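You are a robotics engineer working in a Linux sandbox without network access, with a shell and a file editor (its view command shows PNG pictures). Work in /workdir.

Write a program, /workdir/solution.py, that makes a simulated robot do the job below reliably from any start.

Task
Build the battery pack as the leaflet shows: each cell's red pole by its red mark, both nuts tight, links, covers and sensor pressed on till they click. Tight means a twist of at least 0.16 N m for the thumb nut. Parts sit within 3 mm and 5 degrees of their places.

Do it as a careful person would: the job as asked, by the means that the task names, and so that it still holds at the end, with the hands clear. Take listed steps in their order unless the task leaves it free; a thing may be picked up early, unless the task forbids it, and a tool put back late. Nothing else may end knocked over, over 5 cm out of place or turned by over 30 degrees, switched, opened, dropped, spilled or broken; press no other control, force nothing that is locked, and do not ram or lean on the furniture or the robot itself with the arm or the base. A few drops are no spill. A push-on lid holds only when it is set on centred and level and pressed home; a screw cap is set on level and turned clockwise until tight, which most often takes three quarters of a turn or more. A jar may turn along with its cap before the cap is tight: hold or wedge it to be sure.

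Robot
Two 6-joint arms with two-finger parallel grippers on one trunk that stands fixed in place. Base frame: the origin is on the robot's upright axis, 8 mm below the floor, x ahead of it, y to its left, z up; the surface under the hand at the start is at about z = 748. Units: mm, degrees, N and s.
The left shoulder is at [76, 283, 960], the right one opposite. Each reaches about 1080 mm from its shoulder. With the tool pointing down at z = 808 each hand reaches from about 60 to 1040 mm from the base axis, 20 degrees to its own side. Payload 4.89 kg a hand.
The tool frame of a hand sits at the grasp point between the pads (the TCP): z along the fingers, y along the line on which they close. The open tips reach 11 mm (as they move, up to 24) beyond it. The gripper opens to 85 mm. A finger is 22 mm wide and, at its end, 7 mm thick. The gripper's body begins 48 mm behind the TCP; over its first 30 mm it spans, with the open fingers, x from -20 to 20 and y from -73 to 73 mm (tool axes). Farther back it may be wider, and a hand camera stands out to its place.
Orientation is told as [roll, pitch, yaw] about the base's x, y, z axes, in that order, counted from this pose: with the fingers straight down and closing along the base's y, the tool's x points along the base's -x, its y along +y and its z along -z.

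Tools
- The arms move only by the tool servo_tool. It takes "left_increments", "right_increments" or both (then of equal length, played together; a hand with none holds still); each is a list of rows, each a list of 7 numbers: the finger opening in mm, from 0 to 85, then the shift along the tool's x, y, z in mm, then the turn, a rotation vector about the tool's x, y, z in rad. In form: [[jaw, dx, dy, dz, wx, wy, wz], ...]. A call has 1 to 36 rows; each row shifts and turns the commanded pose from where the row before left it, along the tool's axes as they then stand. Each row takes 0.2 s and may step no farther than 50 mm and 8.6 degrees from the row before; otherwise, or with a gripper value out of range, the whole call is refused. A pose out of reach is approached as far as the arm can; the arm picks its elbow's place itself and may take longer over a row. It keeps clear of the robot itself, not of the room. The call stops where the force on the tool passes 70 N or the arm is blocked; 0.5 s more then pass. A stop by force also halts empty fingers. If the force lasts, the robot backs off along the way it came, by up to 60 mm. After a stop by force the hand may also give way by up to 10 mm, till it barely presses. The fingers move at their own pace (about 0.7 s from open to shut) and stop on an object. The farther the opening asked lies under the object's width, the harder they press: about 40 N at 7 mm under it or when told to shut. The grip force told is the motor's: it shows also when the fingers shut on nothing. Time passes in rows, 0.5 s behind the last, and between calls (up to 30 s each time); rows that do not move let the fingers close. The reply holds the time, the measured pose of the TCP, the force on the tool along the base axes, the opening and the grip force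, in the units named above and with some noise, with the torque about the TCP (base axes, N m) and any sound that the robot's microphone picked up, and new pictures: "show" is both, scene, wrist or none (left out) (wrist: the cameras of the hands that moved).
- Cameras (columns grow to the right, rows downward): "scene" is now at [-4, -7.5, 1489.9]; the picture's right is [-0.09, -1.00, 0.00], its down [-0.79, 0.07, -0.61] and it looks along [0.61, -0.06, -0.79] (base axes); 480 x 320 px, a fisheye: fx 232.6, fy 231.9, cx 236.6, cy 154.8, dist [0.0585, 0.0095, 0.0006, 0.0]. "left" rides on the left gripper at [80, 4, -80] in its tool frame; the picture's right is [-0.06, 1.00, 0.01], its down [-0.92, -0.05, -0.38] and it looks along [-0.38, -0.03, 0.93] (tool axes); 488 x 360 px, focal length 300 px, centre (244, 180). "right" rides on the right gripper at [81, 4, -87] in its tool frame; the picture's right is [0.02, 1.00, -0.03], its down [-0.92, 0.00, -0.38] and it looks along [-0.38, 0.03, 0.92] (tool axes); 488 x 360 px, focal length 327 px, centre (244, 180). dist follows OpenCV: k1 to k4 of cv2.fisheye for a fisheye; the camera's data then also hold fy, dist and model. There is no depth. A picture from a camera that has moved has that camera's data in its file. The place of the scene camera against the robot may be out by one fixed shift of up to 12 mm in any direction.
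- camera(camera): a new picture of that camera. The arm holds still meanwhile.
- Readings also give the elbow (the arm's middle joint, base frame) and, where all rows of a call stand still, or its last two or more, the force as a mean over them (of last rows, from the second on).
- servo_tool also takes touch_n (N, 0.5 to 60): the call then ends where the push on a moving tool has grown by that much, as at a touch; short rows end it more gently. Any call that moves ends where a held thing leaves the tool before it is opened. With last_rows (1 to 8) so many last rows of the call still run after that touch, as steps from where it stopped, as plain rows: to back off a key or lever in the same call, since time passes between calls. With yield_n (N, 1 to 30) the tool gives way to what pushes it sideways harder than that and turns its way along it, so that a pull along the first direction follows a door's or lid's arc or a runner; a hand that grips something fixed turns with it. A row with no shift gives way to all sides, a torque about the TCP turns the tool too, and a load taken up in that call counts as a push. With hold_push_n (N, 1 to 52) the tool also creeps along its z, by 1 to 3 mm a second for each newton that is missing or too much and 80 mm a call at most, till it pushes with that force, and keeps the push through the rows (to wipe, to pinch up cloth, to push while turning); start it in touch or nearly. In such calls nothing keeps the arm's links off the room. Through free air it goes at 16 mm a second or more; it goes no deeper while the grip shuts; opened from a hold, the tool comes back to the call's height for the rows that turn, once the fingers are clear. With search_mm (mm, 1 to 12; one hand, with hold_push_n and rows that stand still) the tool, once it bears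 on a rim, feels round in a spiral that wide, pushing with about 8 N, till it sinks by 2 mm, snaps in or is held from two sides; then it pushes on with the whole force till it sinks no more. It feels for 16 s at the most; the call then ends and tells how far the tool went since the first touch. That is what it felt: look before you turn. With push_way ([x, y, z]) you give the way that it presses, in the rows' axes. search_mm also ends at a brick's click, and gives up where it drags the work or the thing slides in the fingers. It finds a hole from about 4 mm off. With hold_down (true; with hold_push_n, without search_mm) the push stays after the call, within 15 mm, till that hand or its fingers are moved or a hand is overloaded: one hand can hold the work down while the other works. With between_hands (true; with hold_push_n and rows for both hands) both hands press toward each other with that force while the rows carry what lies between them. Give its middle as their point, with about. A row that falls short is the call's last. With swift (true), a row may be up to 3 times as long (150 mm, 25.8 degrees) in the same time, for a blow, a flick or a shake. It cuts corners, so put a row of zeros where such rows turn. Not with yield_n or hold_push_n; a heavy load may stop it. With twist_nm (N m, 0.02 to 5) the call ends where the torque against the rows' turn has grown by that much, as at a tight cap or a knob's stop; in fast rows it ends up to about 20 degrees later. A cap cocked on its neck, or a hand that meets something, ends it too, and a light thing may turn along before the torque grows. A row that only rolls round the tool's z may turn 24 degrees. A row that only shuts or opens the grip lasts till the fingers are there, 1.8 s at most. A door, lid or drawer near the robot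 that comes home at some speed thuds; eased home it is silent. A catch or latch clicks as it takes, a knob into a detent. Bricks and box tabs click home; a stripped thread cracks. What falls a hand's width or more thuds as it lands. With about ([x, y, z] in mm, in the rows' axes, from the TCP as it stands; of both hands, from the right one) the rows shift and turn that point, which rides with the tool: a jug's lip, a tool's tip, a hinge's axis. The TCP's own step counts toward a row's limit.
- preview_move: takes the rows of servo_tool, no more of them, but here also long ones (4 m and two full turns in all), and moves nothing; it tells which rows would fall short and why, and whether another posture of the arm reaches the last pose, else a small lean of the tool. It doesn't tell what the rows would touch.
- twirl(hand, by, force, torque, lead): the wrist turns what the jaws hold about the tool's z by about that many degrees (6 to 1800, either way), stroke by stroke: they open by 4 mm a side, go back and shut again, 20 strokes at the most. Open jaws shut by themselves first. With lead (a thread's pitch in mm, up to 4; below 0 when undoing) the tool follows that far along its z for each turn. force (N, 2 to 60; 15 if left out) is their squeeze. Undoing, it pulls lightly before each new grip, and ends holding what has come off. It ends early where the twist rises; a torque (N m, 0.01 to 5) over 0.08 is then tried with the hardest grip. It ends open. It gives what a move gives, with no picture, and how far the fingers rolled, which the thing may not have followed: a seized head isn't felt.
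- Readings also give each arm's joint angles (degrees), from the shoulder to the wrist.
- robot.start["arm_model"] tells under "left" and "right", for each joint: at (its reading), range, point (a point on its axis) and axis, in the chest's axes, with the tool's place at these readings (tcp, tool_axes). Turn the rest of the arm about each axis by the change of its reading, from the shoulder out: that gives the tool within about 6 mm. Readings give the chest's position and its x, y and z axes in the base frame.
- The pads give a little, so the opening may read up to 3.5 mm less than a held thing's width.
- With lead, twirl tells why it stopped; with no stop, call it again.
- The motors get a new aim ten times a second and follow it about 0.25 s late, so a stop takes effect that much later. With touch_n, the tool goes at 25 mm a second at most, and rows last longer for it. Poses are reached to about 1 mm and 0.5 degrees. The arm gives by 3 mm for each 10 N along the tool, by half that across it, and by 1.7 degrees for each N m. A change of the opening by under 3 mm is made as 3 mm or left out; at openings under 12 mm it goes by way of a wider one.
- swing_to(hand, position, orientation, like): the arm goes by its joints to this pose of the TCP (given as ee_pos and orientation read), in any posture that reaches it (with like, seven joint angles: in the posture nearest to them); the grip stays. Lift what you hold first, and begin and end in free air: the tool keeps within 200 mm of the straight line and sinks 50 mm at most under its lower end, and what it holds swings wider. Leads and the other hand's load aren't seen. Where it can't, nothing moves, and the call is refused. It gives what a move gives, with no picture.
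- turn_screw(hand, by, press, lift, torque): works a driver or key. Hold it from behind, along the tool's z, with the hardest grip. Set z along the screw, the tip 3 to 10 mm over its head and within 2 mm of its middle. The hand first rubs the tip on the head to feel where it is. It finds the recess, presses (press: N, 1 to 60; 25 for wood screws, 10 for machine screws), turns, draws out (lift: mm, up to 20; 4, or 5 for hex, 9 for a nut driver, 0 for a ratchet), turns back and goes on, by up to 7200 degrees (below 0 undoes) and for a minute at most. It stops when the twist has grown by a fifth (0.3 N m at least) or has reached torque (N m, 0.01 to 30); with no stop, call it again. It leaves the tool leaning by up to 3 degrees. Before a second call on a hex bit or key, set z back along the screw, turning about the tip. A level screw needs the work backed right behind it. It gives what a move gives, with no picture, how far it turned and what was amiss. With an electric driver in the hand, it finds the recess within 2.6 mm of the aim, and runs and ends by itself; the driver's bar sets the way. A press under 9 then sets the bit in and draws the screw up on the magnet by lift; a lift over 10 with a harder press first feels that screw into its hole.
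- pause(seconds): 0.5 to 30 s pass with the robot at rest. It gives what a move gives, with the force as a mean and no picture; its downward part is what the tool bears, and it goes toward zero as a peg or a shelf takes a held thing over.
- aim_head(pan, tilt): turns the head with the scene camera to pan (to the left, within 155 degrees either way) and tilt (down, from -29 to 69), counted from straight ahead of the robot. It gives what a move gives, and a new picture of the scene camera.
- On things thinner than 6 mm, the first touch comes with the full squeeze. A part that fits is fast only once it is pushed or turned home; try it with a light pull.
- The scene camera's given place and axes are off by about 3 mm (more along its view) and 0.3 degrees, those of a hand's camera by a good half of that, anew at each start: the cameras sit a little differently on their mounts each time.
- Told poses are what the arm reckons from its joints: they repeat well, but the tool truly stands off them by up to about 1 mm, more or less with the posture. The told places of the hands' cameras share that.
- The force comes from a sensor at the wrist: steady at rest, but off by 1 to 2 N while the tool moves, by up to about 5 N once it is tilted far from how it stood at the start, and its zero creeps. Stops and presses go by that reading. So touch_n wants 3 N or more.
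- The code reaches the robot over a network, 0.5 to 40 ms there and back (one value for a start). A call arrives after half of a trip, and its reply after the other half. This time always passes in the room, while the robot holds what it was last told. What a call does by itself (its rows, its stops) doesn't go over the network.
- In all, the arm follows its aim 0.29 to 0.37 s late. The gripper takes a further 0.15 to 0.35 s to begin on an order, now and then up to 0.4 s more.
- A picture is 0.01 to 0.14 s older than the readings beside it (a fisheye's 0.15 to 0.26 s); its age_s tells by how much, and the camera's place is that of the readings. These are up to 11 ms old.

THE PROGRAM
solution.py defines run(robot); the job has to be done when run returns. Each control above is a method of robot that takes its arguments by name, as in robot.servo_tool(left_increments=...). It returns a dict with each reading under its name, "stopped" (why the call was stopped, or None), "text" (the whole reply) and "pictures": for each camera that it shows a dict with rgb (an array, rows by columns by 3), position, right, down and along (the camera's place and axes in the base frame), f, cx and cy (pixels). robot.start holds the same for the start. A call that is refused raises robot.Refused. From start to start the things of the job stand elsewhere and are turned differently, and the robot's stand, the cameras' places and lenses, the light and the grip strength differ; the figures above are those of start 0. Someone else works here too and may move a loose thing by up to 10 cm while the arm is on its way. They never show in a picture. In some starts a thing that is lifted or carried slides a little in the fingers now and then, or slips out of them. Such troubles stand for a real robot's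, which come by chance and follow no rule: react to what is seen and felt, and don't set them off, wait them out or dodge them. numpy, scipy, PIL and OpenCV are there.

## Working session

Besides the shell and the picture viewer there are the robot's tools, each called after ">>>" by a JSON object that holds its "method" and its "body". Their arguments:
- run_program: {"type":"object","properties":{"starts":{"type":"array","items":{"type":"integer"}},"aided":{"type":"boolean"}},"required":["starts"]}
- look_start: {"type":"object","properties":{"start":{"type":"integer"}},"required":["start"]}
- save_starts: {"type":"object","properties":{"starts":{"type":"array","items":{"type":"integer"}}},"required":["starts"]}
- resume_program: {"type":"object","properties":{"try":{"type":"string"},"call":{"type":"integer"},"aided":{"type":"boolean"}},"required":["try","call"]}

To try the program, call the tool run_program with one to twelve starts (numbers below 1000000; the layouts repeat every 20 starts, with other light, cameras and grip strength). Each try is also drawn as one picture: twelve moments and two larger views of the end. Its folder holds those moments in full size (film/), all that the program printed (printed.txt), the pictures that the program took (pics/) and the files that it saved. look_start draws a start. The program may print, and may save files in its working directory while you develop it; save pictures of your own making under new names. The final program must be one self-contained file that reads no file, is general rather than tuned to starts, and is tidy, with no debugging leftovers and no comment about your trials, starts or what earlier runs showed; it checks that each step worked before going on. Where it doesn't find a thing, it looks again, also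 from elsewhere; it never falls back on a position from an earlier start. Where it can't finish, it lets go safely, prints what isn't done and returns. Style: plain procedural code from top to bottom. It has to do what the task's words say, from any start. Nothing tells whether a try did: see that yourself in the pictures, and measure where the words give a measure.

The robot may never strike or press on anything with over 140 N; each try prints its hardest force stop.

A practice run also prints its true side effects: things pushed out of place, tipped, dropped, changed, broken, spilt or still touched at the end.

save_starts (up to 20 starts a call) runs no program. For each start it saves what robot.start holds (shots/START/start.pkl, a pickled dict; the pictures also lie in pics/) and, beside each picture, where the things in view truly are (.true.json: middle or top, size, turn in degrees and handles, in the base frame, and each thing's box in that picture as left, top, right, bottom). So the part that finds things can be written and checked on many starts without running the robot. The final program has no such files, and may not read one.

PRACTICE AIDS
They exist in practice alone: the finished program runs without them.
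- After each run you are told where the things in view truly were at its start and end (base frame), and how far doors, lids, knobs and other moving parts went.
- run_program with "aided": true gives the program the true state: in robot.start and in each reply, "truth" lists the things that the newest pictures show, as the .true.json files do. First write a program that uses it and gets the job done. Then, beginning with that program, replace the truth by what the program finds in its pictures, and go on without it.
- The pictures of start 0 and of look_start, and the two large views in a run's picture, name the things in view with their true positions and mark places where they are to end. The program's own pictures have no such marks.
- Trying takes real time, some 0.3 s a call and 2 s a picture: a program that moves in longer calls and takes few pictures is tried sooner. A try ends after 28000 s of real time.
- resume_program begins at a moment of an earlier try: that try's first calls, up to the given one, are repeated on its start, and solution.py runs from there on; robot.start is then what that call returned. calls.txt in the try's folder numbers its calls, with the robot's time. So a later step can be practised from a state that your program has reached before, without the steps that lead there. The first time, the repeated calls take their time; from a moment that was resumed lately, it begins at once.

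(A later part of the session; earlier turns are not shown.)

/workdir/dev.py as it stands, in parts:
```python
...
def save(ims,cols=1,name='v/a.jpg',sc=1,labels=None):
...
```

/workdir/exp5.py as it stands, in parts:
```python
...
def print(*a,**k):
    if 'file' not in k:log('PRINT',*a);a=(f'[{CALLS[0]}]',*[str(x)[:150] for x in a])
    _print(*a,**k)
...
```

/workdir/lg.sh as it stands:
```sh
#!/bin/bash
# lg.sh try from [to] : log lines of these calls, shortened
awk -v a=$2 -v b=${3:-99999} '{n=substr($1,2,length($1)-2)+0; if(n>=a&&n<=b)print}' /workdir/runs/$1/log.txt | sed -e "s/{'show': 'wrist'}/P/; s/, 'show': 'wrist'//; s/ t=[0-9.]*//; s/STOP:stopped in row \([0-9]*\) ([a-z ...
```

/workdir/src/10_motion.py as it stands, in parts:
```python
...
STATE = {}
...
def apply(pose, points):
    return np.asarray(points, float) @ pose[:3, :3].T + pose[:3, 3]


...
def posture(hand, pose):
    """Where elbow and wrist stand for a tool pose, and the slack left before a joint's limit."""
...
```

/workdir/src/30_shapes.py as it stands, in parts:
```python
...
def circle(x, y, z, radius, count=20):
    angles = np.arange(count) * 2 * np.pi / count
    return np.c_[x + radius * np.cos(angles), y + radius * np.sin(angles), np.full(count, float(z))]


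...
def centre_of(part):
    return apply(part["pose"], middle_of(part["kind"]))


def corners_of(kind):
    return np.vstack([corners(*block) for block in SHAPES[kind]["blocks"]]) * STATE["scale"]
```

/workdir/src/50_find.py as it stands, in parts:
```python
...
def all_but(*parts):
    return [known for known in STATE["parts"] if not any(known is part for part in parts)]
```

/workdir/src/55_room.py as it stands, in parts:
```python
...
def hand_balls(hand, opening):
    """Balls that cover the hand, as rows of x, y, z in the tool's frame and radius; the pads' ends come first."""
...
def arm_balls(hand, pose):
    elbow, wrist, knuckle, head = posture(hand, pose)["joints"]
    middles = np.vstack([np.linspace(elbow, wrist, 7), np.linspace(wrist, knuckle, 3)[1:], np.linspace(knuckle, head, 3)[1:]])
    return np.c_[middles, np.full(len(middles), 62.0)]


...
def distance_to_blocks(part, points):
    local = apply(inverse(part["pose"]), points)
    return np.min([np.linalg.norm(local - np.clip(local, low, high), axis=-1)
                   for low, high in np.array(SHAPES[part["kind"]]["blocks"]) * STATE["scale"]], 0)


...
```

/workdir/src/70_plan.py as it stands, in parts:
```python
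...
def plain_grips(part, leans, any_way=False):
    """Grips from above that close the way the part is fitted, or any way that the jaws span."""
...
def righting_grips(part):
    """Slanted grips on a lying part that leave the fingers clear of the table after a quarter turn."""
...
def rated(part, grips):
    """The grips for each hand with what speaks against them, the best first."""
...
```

```bash
cd /workdir && grep -n "wind_up\|searches\|Refused" src/* | cut -c1-150; cat dev.py | head -40
```

```text
src/10_motion.py:169:        except STATE["robot"].Refused as refusal:
src/85_search.py:9:            ways = [(azimuth + reach + 30 * STATE["searches"], 25 + 8 * STATE["searches"]) for azimuth in range(0, 360, 90)]
src/85_search.py:10:            views = look_at(middle, 200 + reach, ways) if reach < 900 else survey(20 + 20 * STATE["searches"])
src/85_search.py:19:    STATE["searches"] += 1
src/90_main.py:109:        STATE.update(clicked=False, failed=[], searches=0)
src/90_main.py:111:            if not step["done"] and STATE["searches"] < 3:
src/90_main.py:122:def wind_up():
src/90_main.py:145:    wind_up()
import glob,pickle,sys,time,warnings
for _f in sorted(glob.glob('/workdir/src/*.py')): exec(compile(open(_f).read(),_f,'exec'))
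np.set_printoptions(precision=2,suppress=True,linewidth=200)
def load(n):
    V,T,S=pickle.load(open(glob.glob(f'/workdir/runs/01[12]_start{n}/survey.pkl')[0],'rb'))
    STATE.clear()
    for h in HANDS:
        STATE[h]={'arm':arm_dimensions(S,h),'jaw':85,'mount_error':np.eye(4)}
        STATE[h]['table_colour']=table_colour([v for v in V if v['hand']==h])
    STATE['table']=float(np.median([t['foot_top_z'][0] for t in T if t['name']!='heat barrier']))
    STATE['scale']=1.
    return V,T,S
def save(ims,cols=1,name='v/a.jpg',sc=1,labels=None):
    o=[]
    for k,i in enumerate(ims):
        if i.dtype!=np.uint8:i=np.clip(np.nan_to_num(i.astype(float))*170,0,255).astype(np.uint8)
        if i.ndim==2:i=np.dstack([i]*3)
        i=np.ascontiguousarray(i[:,:,::-1])
        if sc!=1:i=cv2.resize(i,None,fx=sc,fy=sc,interpolation=cv2.INTER_CUBIC if sc>1 else cv2.INTER_AREA)
        if labels is not None:cv2.putText(i,str(labels[k]),(3,14),0,.45,(0,255,255),1)
        o.append(i)
    H=max(i.shape[0] for i in o);W=max(i.shape[1] for i in o)
    o=[np.pad(i,((0,H-i.shape[0]+1),(0,W-i.shape[1]+1),(0,0))) for i in o]
    while len(o)%cols: o.append(np.zeros_like(o[0]))
    cv2.imwrite(name,np.vstack([np.hstack(o[i:i+cols]) for i in range(0,len(o),cols)]),[cv2.IMWRITE_JPEG_QUALITY,92])
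NAME={'cell':'prismatic cell','barrier':'heat barrier','frame':'top frame','nut':'thumb nut','link':'cell link','sensor':'temperature sensor','red cover':'pole cover','black cover':'pole cover'}
def loadc(n):
    import os
    V,T,S=load(n);f=f'/workdir/v/cal{n}.pkl'
    if not os.path.exists(f):
        z=STATE['table'];p,q=find_case(V);p[2,3]=z;M={}
        for h in HANDS:
            p,q=fit_edges('case',p,[v for v in V if v['hand']==h],(4,4,.1,0,0,1),reaches=(3,2),mount_doubt=2,scale_doubt=.01);M[h]=STATE[h]['mount_error']
        pickle.dump((p,M,STATE['scale']),open(f,'wb'))
    p,M,STATE['scale']=pickle.load(open(f,'rb'))
    for h in HANDS:STATE[h]['mount_error']=M[h]
    STATE['case']={'kind':'case','pose':p};STATE['parts']=[STATE['case']]
    return V,T,S
def load2(n,run='013'):
    V,T,S,C=pickle.load(open(f'/workdir/runs/{run}_start{n}/data.pkl','rb'));STATE.clear();STATE.update(S)
```

>>> {"method": "run_program", "body": {"starts": [2,6,7,9,10,11], "aided": true}}

```text
start 2: the program ran to its end; ended at 1912 s after 488 calls; force stops 0; side effects: none; picture: runs/029_start2/film.png
truly, at the start (base frame, mm): prismatic cell middle [470.0, 86.0, 793.0], turned 96.0 degrees; prismatic cell middle [455.0, 162.0, 793.0], turned -132.0 degrees; prismatic cell middle [589.0, 333.0, 793.0], turned 134.0 degrees; prismatic cell middle [448.0, 352.0, 793.0], turned 125.0 degrees; heat barrier middle [711.0, 328.0, 783.0], turned -84.0 degrees; heat barrier middle [715.0, 283.0, 783.0], turned -84.0 degrees; heat barrier middle [720.0, 238.0, 783.0], turned -84.0 degrees; top frame middle [512.0, -174.0, 750.0], turned -96.0 degrees; thumb nut middle [729.0, -128.0, 755.0], turned -123.0 degrees; thumb nut middle [708.0, -274.0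, 755.0], turned -5.0 degrees; cell link middle [839.0, -163.0, 754.0], turned 174.0 degrees; cell link middle [843.0, -288.0, 754.0], turned 2.0 degrees; cell link middle [860.0, -350.0, 754.0], turned 78.0 degrees; pole cover middle [752.0, -288.0, 755.0], turned -78.0 degrees; pole cover middle [810.0, -447.0, 755.0], turned -15.0 degrees; temperature sensor middle [764.0, 57.0, 753.0], turned 6.0 degrees
truly, at the end (base frame, mm): prismatic cell middle [634.0, 41.0, 797.0], turned -85.0 degrees; prismatic cell middle [640.0, -23.0, 797.0], turned -84.0 degrees; prismatic cell middle [637.0, 9.0, 797.0], turned 96.0 degrees; prismatic cell middle [643.0, -55.0, 797.0], turned 95.0 degrees; heat barrier middle [642.0, -39.0, 789.0], turned -84.0 degrees; heat barrier middle [639.0, -7.0, 789.0], turned -84.0 degrees; heat barrier middle [635.0, 25.0, 789.0], turned -84.0 degrees; top frame middle [639.0, -7.0, 831.0], turned -84.0 degrees; thumb nut middle [631.0, 74.0, 841.0], turned 21.0 degrees; thumb nut middle [647.0, -87.0, 841.0], turned 162.0 degrees; cell link middle [651.0, 27.0, 842.0], turned 96.0 degrees; cell link middle [658.0, -37.0, 842.0], turned 96.0 degrees; cell link middle [623.0, -8.0, 842.0], turned 95.0 degrees; pole cover middle [752.0, -288.0, 755.0], turned -78.0 degrees; pole cover middle [810.0, -447.0, 755.0], turned -15.0 degrees; temperature sensor middle [654.0, -5.0, 842.0], turned -154.0 degrees
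[461] red cover: no hand gets at it
[463] red cover: no hand gets at it
[465] red cover: no hand gets at it
[467] red cover: no hand gets at it
[469] red cover: no hand gets at it
[471] red cover: no hand gets at it
[473] red cover: no hand gets at it
[475] red cover: no hand gets at it
[477] red cover: no hand gets at it
[479] red cover: no hand gets at it
[481] red cover: no hand gets at it
[483] red cover: no hand gets at it
[485] red cover: no hand gets at it
[487] red cover: no hand gets at it
[488] not done: red cover, black cover

start 6: the program ran to its end; ended at 2125 s after 504 calls; force stops 0; side effects: none; picture: runs/029_start6/film.png
truly, at the start (base frame, mm): prismatic cell middle [718.0, 179.0, 790.0], turned -20.0 degrees; prismatic cell middle [773.0, 167.0, 790.0], turned 150.0 degrees; prismatic cell middle [558.0, 204.0, 790.0], turned 83.0 degrees; prismatic cell middle [671.0, 330.0, 790.0], turned -2.0 degrees; heat barrier middle [860.0, 313.0, 780.0], turned -94.0 degrees; heat barrier middle [857.0, 271.0, 780.0], turned -94.0 degrees; heat barrier middle [854.0, 228.0, 780.0], turned -94.0 degrees; top frame middle [624.0, -222.0, 750.0], turned -73.0 degrees; thumb nut middle [902.0, -278.0, 754.0], turned -88.0 degrees; cell link middle [928.0, -343.0, 753.0], turned -60.0 degrees; cell link middle [823.0, -42.0, 753.0], turned -63.0 degrees; cell link middle [747.0, -309.0, 753.0], turned -158.0 degrees; pole cover middle [883.0, -238.0, 754.0], turned -25.0 degrees; pole cover middle [838.0, -143.0, 754.0], turned -47.0 degrees; temperature sensor middle [863.0, -61.0, 766.0], turned -94.0 degrees; paper towel roll middle [817.0, 521.0, 862.0], turned 140.0 degrees
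truly, at the end (base frame, mm): prismatic cell middle [731.0, -15.0, 793.0], turned -94.0 degrees; prismatic cell middle [735.0, 44.0, 793.0], turned -94.0 degrees; prismatic cell middle [734.0, 14.0, 793.0], turned 86.0 degrees; prismatic cell middle [729.0, -45.0, 793.0], turned 86.0 degrees; heat barrier middle [730.0, -30.0, 786.0], turned -94.0 degrees; heat barrier middle [732.0, -1.0, 786.0], turned -94.0 degrees; heat barrier middle [735.0, 29.0, 786.0], turned -94.0 degrees; top frame middle [733.0, 0.0, 824.0], turned -94.0 degrees; thumb nut middle [738.0, 74.0, 834.0], turned -78.0 degrees; thumb nut middle [727.0, -76.0, 834.0], turned -153.0 degrees; cell link middle [746.0, -31.0, 835.0], turned -94.0 degrees; cell link middle [750.0, 29.0, 835.0], turned -94.0 degrees; pole cover middle [900.0, -194.0, 754.0], turned -114.0 degrees; pole cover middle [838.0, -143.0, 754.0], turned -47.0 degrees; temperature sensor middle [863.0, -61.0, 766.0], turned -94.0 degrees
[48] barrier: it does not come free
[162] frame: the fingers met something on their way to it
[169] frame: the fingers stand 0.0 mm apart, which does not fit the part
[179] frame: the fingers stand 0.0 mm apart, which does not fit the part
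[413] link: stopped in row 11 (right hand): the held thing left the tool; the commanded pose is now the measured one
[421] link: no hand gets at it
[477] link: no hand gets at it
[479] link: no hand gets at it
[481] link: no hand gets at it
[483] link: no hand gets at it
[485] link: no hand gets at it
[487] link: no hand gets at it
[489] link: no hand gets at it
[491] link: no hand gets at it
[493] link: no hand gets at it
[495] link: no hand gets at it
[497] link: no hand gets at it
[499] link: no hand gets at it
[501] link: no hand gets at it
[503] link: no hand gets at it
[504] not done: link, sensor, red cover, black cover

start 7: the program ran to its end; ended at 1883 s after 489 calls; force stops 0; side effects: none; picture: runs/029_start7/film.png
truly, at the start (base frame, mm): prismatic cell middle [535.0, 69.0, 775.0], turned 19.0 degrees; prismatic cell middle [620.0, 267.0, 775.0], turned -62.0 degrees; prismatic cell middle [573.0, 294.0, 775.0], turned 137.0 degrees; prismatic cell middle [623.0, 507.0, 775.0], turned -140.0 degrees; heat barrier middle [758.0, 395.0, 766.0], turned -87.0 degrees; heat barrier middle [760.0, 355.0, 766.0], turned -87.0 degrees; heat barrier middle [763.0, 313.0, 766.0], turned -87.0 degrees; top frame middle [539.0, -162.0, 735.0], turned -51.0 degrees; thumb nut middle [690.0, -46.0, 739.0], turned -124.0 degrees; thumb nut middle [813.0, -212.0, 739.0], turned 30.0 degrees; cell link middle [799.0, -94.0, 739.0], turned 32.0 degrees; cell link middle [826.0, -150.0, 739.0], turned -50.0 degrees; cell link middle [744.0, -144.0, 739.0], turned 48.0 degrees; pole cover middle [859.0, -254.0, 740.0], turned -176.0 degrees; pole cover middle [712.0, -206.0, 740.0], turned -137.0 degrees; temperature sensor middle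 [779.0, -42.0, 738.0], turned 58.0 degrees
truly, at the end (base frame, mm): prismatic cell middle [668.0, 113.0, 779.0], turned -86.0 degrees; prismatic cell middle [672.0, 54.0, 779.0], turned -87.0 degrees; prismatic cell middle [670.0, 83.0, 779.0], turned 93.0 degrees; prismatic cell middle [674.0, 24.0, 779.0], turned 93.0 degrees; heat barrier middle [673.0, 38.0, 771.0], turned -87.0 degrees; heat barrier middle [671.0, 68.0, 771.0], turned -87.0 degrees; heat barrier middle [670.0, 98.0, 771.0], turned -87.0 degrees; top frame middle [672.0, 69.0, 810.0], turned -87.0 degrees; thumb nut middle [667.0, 144.0, 820.0], turned 174.0 degrees; thumb nut middle [676.0, -7.0, 820.0], turned -71.0 degrees; cell link middle [685.0, 99.0, 821.0], turned 93.0 degrees; cell link middle [657.0, 68.0, 821.0], turned 93.0 degrees; cell link middle [688.0, 40.0, 821.0], turned -86.0 degrees; pole cover middle [654.0, 112.0, 822.0], turned 157.0 degrees; pole cover middle [659.0, 23.0, 822.0], turned -176.0 degrees; temperature sensor middle [686.0, 70.0, 821.0], turned -172.0 degrees
[489] the pack is built

start 9: the program ran to its end; ended at 1730 s after 427 calls; force stops 0; side effects: none; picture: runs/029_start9/film.png
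truly, at the start (base frame, mm): prismatic cell middle [606.0, 115.0, 790.0], turned -158.0 degrees; prismatic cell middle [804.0, 46.0, 790.0], turned -77.0 degrees; prismatic cell middle [692.0, 181.0, 790.0], turned -134.0 degrees; prismatic cell middle [686.0, 262.0, 790.0], turned 104.0 degrees; heat barrier middle [835.0, 231.0, 780.0], turned -96.0 degrees; heat barrier middle [831.0, 191.0, 780.0], turned -96.0 degrees; heat barrier middle [826.0, 147.0, 780.0], turned -96.0 degrees; top frame middle [657.0, -345.0, 763.0], turned -101.0 degrees; thumb nut middle [772.0, -149.0, 754.0], turned 116.0 degrees; thumb nut middle [850.0, -181.0, 754.0], turned 133.0 degrees; cell link middle [764.0, -278.0, 753.0], turned -47.0 degrees; cell link middle [808.0, -402.0, 753.0], turned -91.0 degrees; cell link middle [958.0, -323.0, 753.0], turned -98.0 degrees; pole cover middle [835.0, -323.0, 756.0], turned -75.0 degrees; pole cover middle [723.0, -424.0, 754.0], turned -72.0 degrees; temperature sensor middle [766.0, -31.0, 752.0], turned -125.0 degrees
truly, at the end (base frame, mm): prismatic cell middle [694.0, -91.0, 793.0], turned -96.0 degrees; prismatic cell middle [701.0, -31.0, 793.0], turned -96.0 degrees; prismatic cell middle [697.0, -61.0, 793.0], turned 84.0 degrees; prismatic cell middle [691.0, -120.0, 793.0], turned 84.0 degrees; heat barrier middle [692.0, -106.0, 786.0], turned -97.0 degrees; heat barrier middle [695.0, -76.0, 786.0], turned -96.0 degrees; heat barrier middle [699.0, -46.0, 786.0], turned -96.0 degrees; top frame middle [696.0, -76.0, 825.0], turned -97.0 degrees; thumb nut middle [704.0, -1.0, 834.0], turned 176.0 degrees; thumb nut middle [687.0, -151.0, 834.0], turned -11.0 degrees; cell link middle [715.0, -48.0, 836.0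], turned 84.0 degrees; cell link middle [708.0, -107.0, 836.0], turned -97.0 degrees; cell link middle [958.0, -323.0, 753.0], turned -98.0 degrees; pole cover middle [866.0, -366.0, 756.0], turned -75.0 degrees; pole cover middle [723.0, -424.0, 754.0], turned -72.0 degrees; temperature sensor middle [766.0, -31.0, 752.0], turned -125.0 degrees
[399] link: no hand gets at it
[402] link: no hand gets at it
[404] link: no hand gets at it
[406] link: no hand gets at it
[408] link: no hand gets at it
[410] link: no hand gets at it
[412] link: no hand gets at it
[414] link: no hand gets at it
[416] link: no hand gets at it
[418] link: no hand gets at it
[420] link: no hand gets at it
[422] link: no hand gets at it
[424] link: no hand gets at it
[426] link: no hand gets at it
[427] not done: link, sensor, red cover, black cover

start 10: the program ran to its end; ended at 2146 s after 553 calls; force stops 0; side effects: none; picture: runs/029_start10/film.png
truly, at the start (base frame, mm): prismatic cell middle [617.0, 77.0, 786.0], turned -84.0 degrees; prismatic cell middle [619.0, 162.0, 786.0], turned -23.0 degrees; prismatic cell middle [555.0, 213.0, 786.0], turned 18.0 degrees; prismatic cell middle [638.0, 345.0, 786.0], turned -126.0 degrees; heat barrier middle [815.0, 316.0, 777.0], turned -87.0 degrees; heat barrier middle [817.0, 273.0, 777.0], turned -87.0 degrees; heat barrier middle [820.0, 231.0, 777.0], turned -87.0 degrees; top frame middle [618.0, -224.0, 746.0], turned -73.0 degrees; thumb nut middle [733.0, -178.0, 750.0], turned -11.0 degrees; thumb nut middle [826.0, -158.0, 750.0], turned -99.0 degrees; cell link middle [918.0, -94.0, 750.0], turned 97.0 degrees; cell link middle [846.0, -200.0, 750.0], turned 21.0 degrees; cell link middle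 [930.0, -417.0, 750.0], turned -131.0 degrees; pole cover middle [818.0, -331.0, 750.0], turned -100.0 degrees; pole cover middle [762.0, -431.0, 750.0], turned 162.0 degrees; temperature sensor middle [837.0, -6.0, 749.0], turned 67.0 degrees
truly, at the end (base frame, mm): prismatic cell middle [726.0, 32.0, 790.0], turned -87.0 degrees; prismatic cell middle [730.0, -28.0, 790.0], turned -87.0 degrees; prismatic cell middle [728.0, 2.0, 790.0], turned 93.0 degrees; prismatic cell middle [732.0, -58.0, 790.0], turned 93.0 degrees; heat barrier middle [731.0, -44.0, 783.0], turned -87.0 degrees; heat barrier middle [729.0, -13.0, 783.0], turned -87.0 degrees; heat barrier middle [727.0, 17.0, 783.0], turned -87.0 degrees; top frame middle [729.0, -12.0, 822.0], turned -87.0 degrees; thumb nut middle [725.0, 63.0, 832.0], turned -21.0 degrees; thumb nut middle [733.0, -90.0, 832.0], turned -161.0 degrees; cell link middle [742.0, 19.0, 833.0], turned -87.0 degrees; cell link middle [746.0, -42.0, 833.0], turned 93.0 degrees; cell link middle [714.0, -13.0, 833.0], turned 93.0 degrees; pole cover middle [711.0, 32.0, 834.0], turned -148.0 degrees; pole cover middle [716.0, -59.0, 834.0], turned -42.0 degrees; temperature sensor middle [744.0, -11.0, 833.0], turned -43.0 degrees
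[553] the pack is built

start 11: the program ran to its end; ended at 1458 s after 321 calls; force stops 0; side effects: none; picture: runs/029_start11/film.png
truly, at the start (base frame, mm): prismatic cell middle [452.0, 90.0, 785.0], turned -108.0 degrees; prismatic cell middle [594.0, 173.0, 785.0], turned 27.0 degrees; prismatic cell middle [476.0, 196.0, 785.0], turned 99.0 degrees; prismatic cell middle [408.0, 267.0, 785.0], turned 14.0 degrees; heat barrier middle [642.0, 340.0, 776.0], turned -87.0 degrees; heat barrier middle [645.0, 295.0, 776.0], turned -87.0 degrees; heat barrier middle [648.0, 251.0, 776.0], turned -87.0 degrees; top frame middle [473.0, -261.0, 743.0], turned -76.0 degrees; thumb nut middle [478.0, -56.0, 747.0], turned 13.0 degrees; thumb nut middle [700.0, -219.0, 747.0], turned 118.0 degrees; cell link middle [677.0, -148.0, 747.0], turned -128.0 degrees; cell link middle [742.0, -181.0, 748.0], turned -85.0 degrees; cell link middle [786.0, -237.0, 747.0], turned -82.0 degrees; pole cover middle [620.0, -332.0, 748.0], turned 13.0 degrees; pole cover middle [684.0, -383.0, 748.0], turned -9.0 degrees; temperature sensor middle [636.0, -25.0, 746.0], turned -102.0 degrees
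truly, at the end (base frame, mm): prismatic cell middle [553.0, 58.0, 789.0], turned -87.0 degrees; prismatic cell middle [556.0, -5.0, 789.0], turned -86.0 degrees; prismatic cell middle [554.0, 26.0, 789.0], turned 93.0 degrees; prismatic cell middle [564.0, -36.0, 802.0], turned 93.0 degrees; heat barrier middle [557.0, -22.0, 781.0], turned -86.0 degrees; heat barrier middle [556.0, 11.0, 781.0], turned -87.0 degrees; heat barrier middle [554.0, 42.0, 781.0], turned -87.0 degrees; top frame middle [473.0, -261.0, 743.0], turned -76.0 degrees; thumb nut middle [478.0, -56.0, 747.0], turned 13.0 degrees; thumb nut middle [700.0, -219.0, 747.0], turned 118.0 degrees; cell link middle [677.0, -148.0, 747.0], turned -128.0 degrees; cell link middle [742.0, -181.0, 748.0], turned -85.0 degrees; cell link middle [786.0, -237.0, 747.0], turned -82.0 degrees; pole cover middle [620.0, -332.0, 748.0], turned 13.0 degrees; pole cover middle [684.0, -383.0, 748.0], turned -9.0 degrees; water bottle middle [452.0, -499.0, 836.0], turned 73.0 degrees
[140] cell: stopped in row 5 (left hand): the held thing left the tool; the commanded pose is now the measured one
[184] cell: stopped in row 4 (left hand): the held thing left the tool; the commanded pose is now the measured one
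[278] cell: no hand gets at it
[284] cell: no hand gets at it
[290] cell: no hand gets at it
[296] cell: no hand gets at it
[302] cell: no hand gets at it
[308] cell: no hand gets at it
[314] cell: no hand gets at it
[320] cell: no hand gets at it
[321] not done: cell, frame, nut, nut, link, link, link, sensor, red cover, black cover
```

```bash
cd /workdir && export OMP_NUM_THREADS=1 OPENBLAS_NUM_THREADS=1; W=200 ./lg.sh 029_start2 456 463 | grep -v "look_from"; echo; W=200 ./lg.sh 029_start9 394 402| grep -v "look_from"; echo;  W=200 ./lg.sh 029_start6 405 423| grep -v "look_from"; W=200 ./lg.sh 029_start6 472 479| grep -v "look_from"; cat mock.py | head -30
```

```text
[456] let_go>set_jaws l 2 [653.8,-6.2,873.3] F [1.3,0.0,-0.2] T [0.0,0.19,-0.02] w 20.0 0.0 
[457] advance>let_go l 7 P [653.4,-6.1,928.3] F [1.0,-0.2,-1.3] T [0.0,0.12,-0.03] w 20.0 0.1 
[457] fit advance sensor on_edge 0.60 moved [ 0.25 -0.19 2.07] [0. 0. 0.] at [653.86 -6.19 834.81] yaw -84.5 tilt 0.0
[457] === snapshot red cover
[458] take_turn>park>travel l 22 [380.6,312.9,1166.0] F [0.9,-0.6,-0.1] T [0.08,0.11,-0.03] w 85.1 0.1 
[461] lies red cover on_edge 0.86 lead 0.40 at [ 799.8 -444.45 755.27] z axis [ 0.97 -0.26 0. ]
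[461] plan red cover right lean 30 cost 1355 table [ 772.94 -393.01 754.37]
[461] PRINT red cover: no hand gets at it
[461] === snapshot red cover
[463] where red cover on_edge 0.90 moved [ 0.32 -0.05 -0.24] at [ 800.12 -444.51 755.03] yaw 74.8 tilt 90.0
[463] plan red cover right lean 30 cost 1368 table [ 772.94 -393.01 754.37]
[463] PRINT red cover: no hand gets at it
[463] === snapshot red cover

[394] advance>let_go r 7 P [707.1,-109.0,909.6] F [0.4,0.5,-0.6] T [-0.08,0.09,-0.07] w 20.9 0.0 
[394] fit advance link on_edge 0.93 moved [0.14 0.01 0.2 ] [0. 0. 0.04] at [ 707.14 -108.04 826.9 ] yaw -96.8 tilt 0.0
[394] === snapshot link
[397] lies link on_edge 0.79 lead 0.15 at [ 965.89 -324.45 752.31] z axis [-0.99 0.13 0. ]
[399] take_turn>park>travel r 23 [379.9,-345.9,1166.2] F [1.0,0.6,-0.1] T [-0.08,0.14,-0.02] w 85.3 0.0 
[399] lies link on_edge 0.80 lead 0.24 at [ 965.9 -324.47 752.42] z axis [-0.99 0.14 0. ]
[399] plan link right lean 34 cost 2175 frame [680.81 -74.76 826.69]
[399] PRINT link: no hand gets at it
[399] === snapshot link
[400] take_turn>park>travel l 8 [379.8,284.5,1165.9] F [0.8,0.8,1.8] T [-0.11,0.14,-0.06] w 85.3 0.0 
[402] where link on_edge 0.79 moved [-0.22 0.32 0.06] at [ 965.69 -324.15 752.48] yaw -97.7 tilt 90.0
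[402] plan link right lean 34 cost 2170 frame [680.81 -74.76 826.69]
[402] PRINT link: no hand gets at it
[402] === snapshot link

[406] new link [820 -18 756]2.04 [ 928 -119 827]1.25 [817 -10 754]1.21 [ 918 -114 836]1.01 [765 -5 847]0.63
[408] lies link on_edge 0.80 lead 0.25 at [820.33 -17.83 762.06] z axis [-0. -0. -1.]
[408] plan link right lean 20 cost 36 table [600. 15.11 762.9 ]
[409] carry>take>travel r 16 P [825.6,-36.6,809.3] F [-0.2,0.6,-0.6] T [-0.06,-0.01,0.0] w 28.9 0.0 
[409] fit take link on_edge 0.72 moved [-0.26 0.16 0.02] [ 0. -0. 0.1] at [820.07 -17.67 762.07] yaw 106.7 tilt 180.0
[410] carry>take r 12 {'touch_n': 4} [822.1,-24.3,773.6] F [0.0,0.9,-0.9] T [-0.1,0.01,0.02] w 28.9 0.1 
[411] take>set_jaws r 2 [822.0,-24.3,773.7] F [-0.1,0.9,-0.6] T [-0.09,-0.02,0.01] w 13.3 71.1 
[412] carry>lift r 9 {'touch_n': 5} [822.2,-24.0,803.8] F [0.5,1.2,-1.0] T [-0.14,0.08,0.04] w 12.7 70.6 
[413] carry>set_down>travel r 29 P [753.6,-10.1,894.6] F [0.2,0.5,-0.4] T [-0.09,0.07,0.03] w 0.0 56.6 STOP:stopped in row 11 (right hand): the held thing left the tool; the commanded pose is now th h
[413] PRINT link: stopped in row 11 (right hand): the held thing left the tool; the commanded pose is now the measured one
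[414] build>free_hands r 4 [753.6,-10.1,894.7] F [0.2,0.7,-1.0] T [-0.1,0.06,0.01] w 0.0 56.1 
[415] build>free_hands r 8 [753.5,-10.1,954.4] F [0.3,0.6,-0.8] T [-0.1,0.07,0.01] w 0.0 56.4 
[415] === snapshot link
[419] new link [779 15 774]1.36 [782 1 804]0.70 [ 908 -130 840]0.63 [ 922 -133 850]0.57 [ 790 -111 831]0.40
[421] lies link on_edge 0.67 lead 0.30 at [772.03 12.21 768.31] z axis [ 0.91 0.42 -0. ]
[421] plan link left lean 10 cost 1177 table [605.59 9.52 768.39]
[421] PRINT link: no hand gets at it
[421] === snapshot link
[423] lies link on_edge 0.92 lead 0.19 at [ 749.22 -316.3 752.93] z axis [-0.37 0.93 0. ]
[472] carry>insert r 16 {'touch_n': 4} [745.7,-30.8,855.9] F [0.3,1.0,0.9] T [-0.15,0.05,0.02] w 12.7 70.8 TOUCH 13
[473] advance>bear_down r 11 {'touch_n': 12} [745.4,-30.5,854.8] F [0.2,0.8,0.2] T [-0.14,0.02,0.02] w 12.7 71.1 TOUCH 8
[474] let_go>set_jaws r 2 [745.4,-30.4,854.8] F [0.3,0.2,-0.1] T [-0.04,0.06,0.01] w 20.8 0.1 
[475] advance>let_go r 7 P [745.0,-30.8,910.1] F [0.3,0.6,-0.5] T [-0.1,0.06,0.01] w 20.8 0.1 
[475] fit advance link on_edge 0.91 moved [-0.04 0.11 0.54] [0. 0. 0.02] at [745.24 -31.22 827.76] yaw -93.8 tilt 0.0
[475] === snapshot link
[477] where link on_edge 0.65 moved [-0.02 0.04 -0.12] at [772.01 12.25 768.19] yaw -78.5 tilt 90.2
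[477] plan link left lean 20 cost 1181 table [605.59 9.52 768.39]
[477] PRINT link: no hand gets at it
[477] === snapshot link
[479] where link on_edge 0.68 moved [0.01 0.07 0.13] at [772.02 12.32 768.33] yaw -78.5 tilt 90.2
[479] plan link left lean 20 cost 1181 table [605.59 9.52 768.39]
[479] PRINT link: no hand gets at it
[479] === snapshot link
"mock.py TRY CALL : runs build() of the harness build on a kinematic stand-in (no physics, fits stubbed) from a snapshot"
import sys,glob,base64,os,numpy as np
os.chdir('/tmp');G={}
exec(compile(''.join(open(f).read() for f in sorted(glob.glob('/workdir/src/*.py'))),'/workdir/solution.py','exec'),G)
S=G['STATE']
G['fit_edges']=lambda kind,pose,*a,**k:(pose,.9)
G['how_it_lies']=lambda kind,middle,views,others:(min(S['parts'],key=lambda p:np.linalg.norm(G['centre_of'](p)-middle))['pose'],.9,1)
exec(open('/workdir/harness.py').read(),G)
class R:
    Refused=KeyError;w=0;tw=0
    def reply(s,show=False):
        r={'text':'','stopped':None,'pictures':{}}
        for h in G['HANDS']:
            p=s.p[h];r.update({h+'_ee_pos':p[:3,3].round(1).tolist(),h+'_orientation':G['Rotation'].from_matrix((p@G['DOWNWARD'])[:3,:3]).as_euler('xyz',degrees=True),h+'_grip_width':s.j[h],h+'_wrist_torque':[0,0,0]})
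            c=p@s.m[h]
            if show:r['pictures'][h]=dict(rgb=np.zeros((36,48,3),np.uint8),position=c[:3,3],right=c[:3,0],down=c[:3,1],along=c[:3,2],f=30,cx=24,cy=18)
        return r
    def servo_tool(s,show=None,**k):
        for h in G['HANDS']:
            for row in k.get(h+'_increments',[]):
                assert np.linalg.norm(row[1:4])<=50 and np.degrees(np.linalg.norm(row[4:]))<=(24 if not any(row[1:6]) else 8.6) and 0<=row[0]<=85,row
                s.p[h]=s.p[h]@G['shift'](*row[1:4])@G['spin'](*np.degrees(row[4:]));s.j[h]=max(row[0],s.w)
                assert G['posture'](h,s.p[h])['slack']>-8,G['posture'](h,s.p[h])
        r=s.reply(show)
        if k.get('touch_n',0)>20:r['heard']='snap'
        if 'twist_nm' in k:s.tw+=1;r['stopped']='twist' if s.tw%5 in(4,0) else None
        return r
import pickle,zlib
b=open(f'/workdir/runs/{sys.argv[1]}/state{sys.argv[2]}.bin','rb').read();Z=pickle.loads(zlib.decompress(b))
r=R();r.p={h:Z[h]['aim'] for h in G['HANDS']};r.j={h:85 for h in r.p};r.m={h:Z[h]['mount'] for h in r.p};r.start=r.reply(True)
```

```bash
cd /workdir && export OMP_NUM_THREADS=1 OPENBLAS_NUM_THREADS=1; cat > why.py <<'EOF'
"why.py TRY CALL [kind] : what speaks against the grips on the loose parts of a kind in a snapshot"
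from dev import *
import zlib
def loadsnap(r,n):
    S=pickle.loads(zlib.decompress(open(f'/workdir/runs/{r}/state{n}.bin','rb').read()));STATE.clear();STATE.update(S)
    for k in('tall','low'):STATE[k]=cKDTree(S[k]/2)
def blame(hand,pose,opening,without):
    b=hand_balls(hand,opening);b=np.vstack([np.c_[apply(pose,b[:,:3]),b[:,3]],arm_balls(hand,pose)]);m=b[:,:3]
    ab=m[:,2]-STATE['table'];ab[:8]=4*ab[:8]-3
    D={'tall':STATE['tall'].query(m)[0]-12,'low':STATE['low'].query(m)[0],'table':ab,'side':STATE['side_room']-abs(m[:,1]-STATE['middle'])}
    for i,p in enumerate(all_but(*without)):D[p['kind']+str(i)]=distance_to_blocks(p,m)
    L=sorted(((round(float((d-b[:,3]).min()),1),k,int((d-b[:,3]).argmin())) for k,d in D.items()))[:2]
    return 'slack %.0f'%posture(hand,pose)['slack'],L
if __name__=='__main__':
    loadsnap(sys.argv[1],sys.argv[2])
    kind=next(s for s in STATE['steps'] if not s['done'])['kind']
    for p in STATE['parts']:
        if p['kind']==kind and not p.get('fitted'):
            print(kind,centre_of(p),p['pose'][:3,2])
            for name,G in(('plain',plain_grips(p,(0,10,20,30),True)),('right',righting_grips(p))):
                for g in rated(p,G)[:4]:print(name,g['hand'],g['lean'],'w %.0f cost %.0f'%(g['width'],g['cost']),blame(g['hand'],g['pose'],g['opening'],[p]))
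EOF
python why.py 029_start2 463; python why.py 029_start9 402; python why.py 029_start6 479;  python why.py 029_start11 284
```

```text
red cover [ 809.75 -447.13  755.03] [ 0.96 -0.26  0.  ]
plain right 30 w 16 cost 1328 ('slack 30', [(-8.4, 'tall', 48), (10.4, 'table', 8)])
plain right 20 w 16 cost 1362 ('slack 75', [(-10.2, 'tall', 49), (10.5, 'table', 8)])
plain right 20 w 16 cost 2153 ('slack -52', [(-66.7, 'tall', 50), (10.5, 'table', 8)])
plain right 30 w 16 cost 2154 ('slack -52', [(-60.2, 'tall', 50), (10.4, 'table', 8)])
right right 39 w 16 cost 2115 ('slack -17', [(-44.6, 'tall', 47), (9.9, 'table', 8)])
right right 34 w 16 cost 2162 ('slack -56', [(-27.6, 'tall', 48), (10.2, 'table', 12)])
right right 39 w 16 cost 2164 ('slack -57', [(-44.6, 'tall', 47), (9.9, 'table', 12)])
right right 45 w 16 cost 2170 ('slack -43', [(-59.4, 'tall', 47), (9.4, 'table', 8)])
link [ 957.79 -323.08  752.48] [-0.99  0.13  0.  ]
plain right 20 w 16 cost 2075 ('slack -8', [(-53.3, 'tall', 38), (-2.9, 'low', 1)])
plain right 20 w 16 cost 2075 ('slack -8', [(-53.3, 'tall', 38), (-2.9, 'low', 6)])
plain right 30 w 16 cost 2105 ('slack -22', [(-54.8, 'tall', 38), (-2.3, 'low', 0)])
plain right 30 w 16 cost 2105 ('slack -22', [(-54.8, 'tall', 38), (-2.3, 'low', 7)])
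right right 34 w 43 cost 2135 ('slack -43', [(-24.9, 'tall', 16), (8.5, 'low', 8)])
right right 39 w 43 cost 2136 ('slack -44', [(-25.4, 'tall', 16), (8.2, 'low', 8)])
right right 45 w 43 cost 2139 ('slack -45', [(-21.2, 'tall', 16), (7.7, 'low', 8)])
right right 51 w 43 cost 2142 ('slack -46', [(-23.0, 'tall', 16), (7.2, 'low', 8)])
link [779.2   15.62 768.3 ] [ 0.91  0.42 -0.  ]
plain left 20 w 13 cost 1153 ('slack 37', [(-3.5, 'case0', 7), (-0.3, 'barrier7', 7)])
plain left 20 w 13 cost 1153 ('slack 37', [(-3.5, 'case0', 0), (-0.3, 'barrier7', 0)])
plain left 10 w 13 cost 1171 ('slack 68', [(-4.0, 'case0', 22), (-2.4, 'frame16', 26)])
plain left 10 w 13 cost 1171 ('slack 68', [(-4.0, 'case0', 8), (-2.4, 'frame16', 16)])
right left 34 w 13 cost 2103 ('slack -13', [(0.4, 'case0', 7), (3.5, 'low', 4)])
right left 34 w 13 cost 2103 ('slack -13', [(0.4, 'case0', 0), (3.5, 'low', 3)])
right left 39 w 13 cost 2138 ('slack -29', [(0.5, 'case0', 7), (3.4, 'low', 4)])
right left 39 w 13 cost 2138 ('slack -29', [(0.5, 'case0', 0), (3.4, 'low', 3)])
cell [813.09 135.87 758.69] [-0.24 -0.97  0.02]
plain left 10 w 26 cost 1558 ('slack 213', [(-13.1, 'tall', 26), (7.3, 'low', 0)])
plain left 10 w 26 cost 1558 ('slack 213', [(-13.1, 'tall', 16), (7.3, 'low', 7)])
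plain right 10 w 26 cost 1559 ('slack 79', [(-13.1, 'tall', 26), (7.3, 'low', 0)])
plain right 10 w 26 cost 1559 ('slack 79', [(-13.1, 'tall', 16), (7.3, 'low', 7)])
right left 34 w 26 cost 2980 ('slack 103', [(-17.7, 'tall', 36), (-2.7, 'low', 8)])
right left 34 w 26 cost 2980 ('slack 103', [(-17.7, 'tall', 28), (-2.7, 'low', 22)])
right right 34 w 26 cost 2982 ('slack 142', [(-17.7, 'tall', 36), (-2.7, 'low', 8)])
right right 34 w 26 cost 2982 ('slack 142', [(-17.7, 'tall', 28), (-2.7, 'low', 22)])
```

```bash
cd /workdir && export OMP_NUM_THREADS=1 OPENBLAS_NUM_THREADS=1; cat > room.py <<'EOF'
"room.py TRY CALL [TRY CALL..] : top view of the charted room beside the start's scene picture"
from why import *
def chart():
    k=.42;im=np.full((int(950*k),int(1700*k),3),255,np.uint8)
    def px(p):return (int((850-p[1])*k),int((1200-p[0])*k))
    for p in STATE['low'].data:cv2.circle(im,px(p),0,(170,170,170),-1)
    T=STATE['tall'].data
    for p in T[np.argsort(T[:,2])]:
        h=(p[2]-STATE['table'])/330;cv2.circle(im,px(p),2,(int(255*h),int(200*(1-abs(2*h-1))),int(255*(1-h))),-1)
    for p in STATE['parts']:cv2.polylines(im,[cv2.convexHull(np.array([px(c) for c in apply(p['pose'],corners_of(p['kind']))]))],True,(0,0,0))
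    for x in range(300,1200,100):cv2.putText(im,str(x),(0,px((x,0))[1]),0,.3,(0,0,0))
    for y in range(-800,801,200):cv2.putText(im,str(y),(px((0,y))[0]-8,im.shape[0]-3),0,.3,(0,0,0))
    return im
if __name__=='__main__':
    a=sys.argv[1:];ims=[]
    for r,n in zip(a[::2],a[1::2]):
        loadsnap(r,n);s=int(r.split('start')[1])%20
        f=(glob.glob(f'runs/{r}/pics/000_scene.png')+glob.glob(f'shots/{s}/pics/*scene.png'))[0]
        ims+=[chart(),cv2.resize(cv2.imread(f)[:,:,::-1],None,fx=1.25,fy=1.25)]
    save(ims,2)
EOF
python room.py 029_start2 463 029_start9 402 029_start11 284
```

```text
(no output)
```

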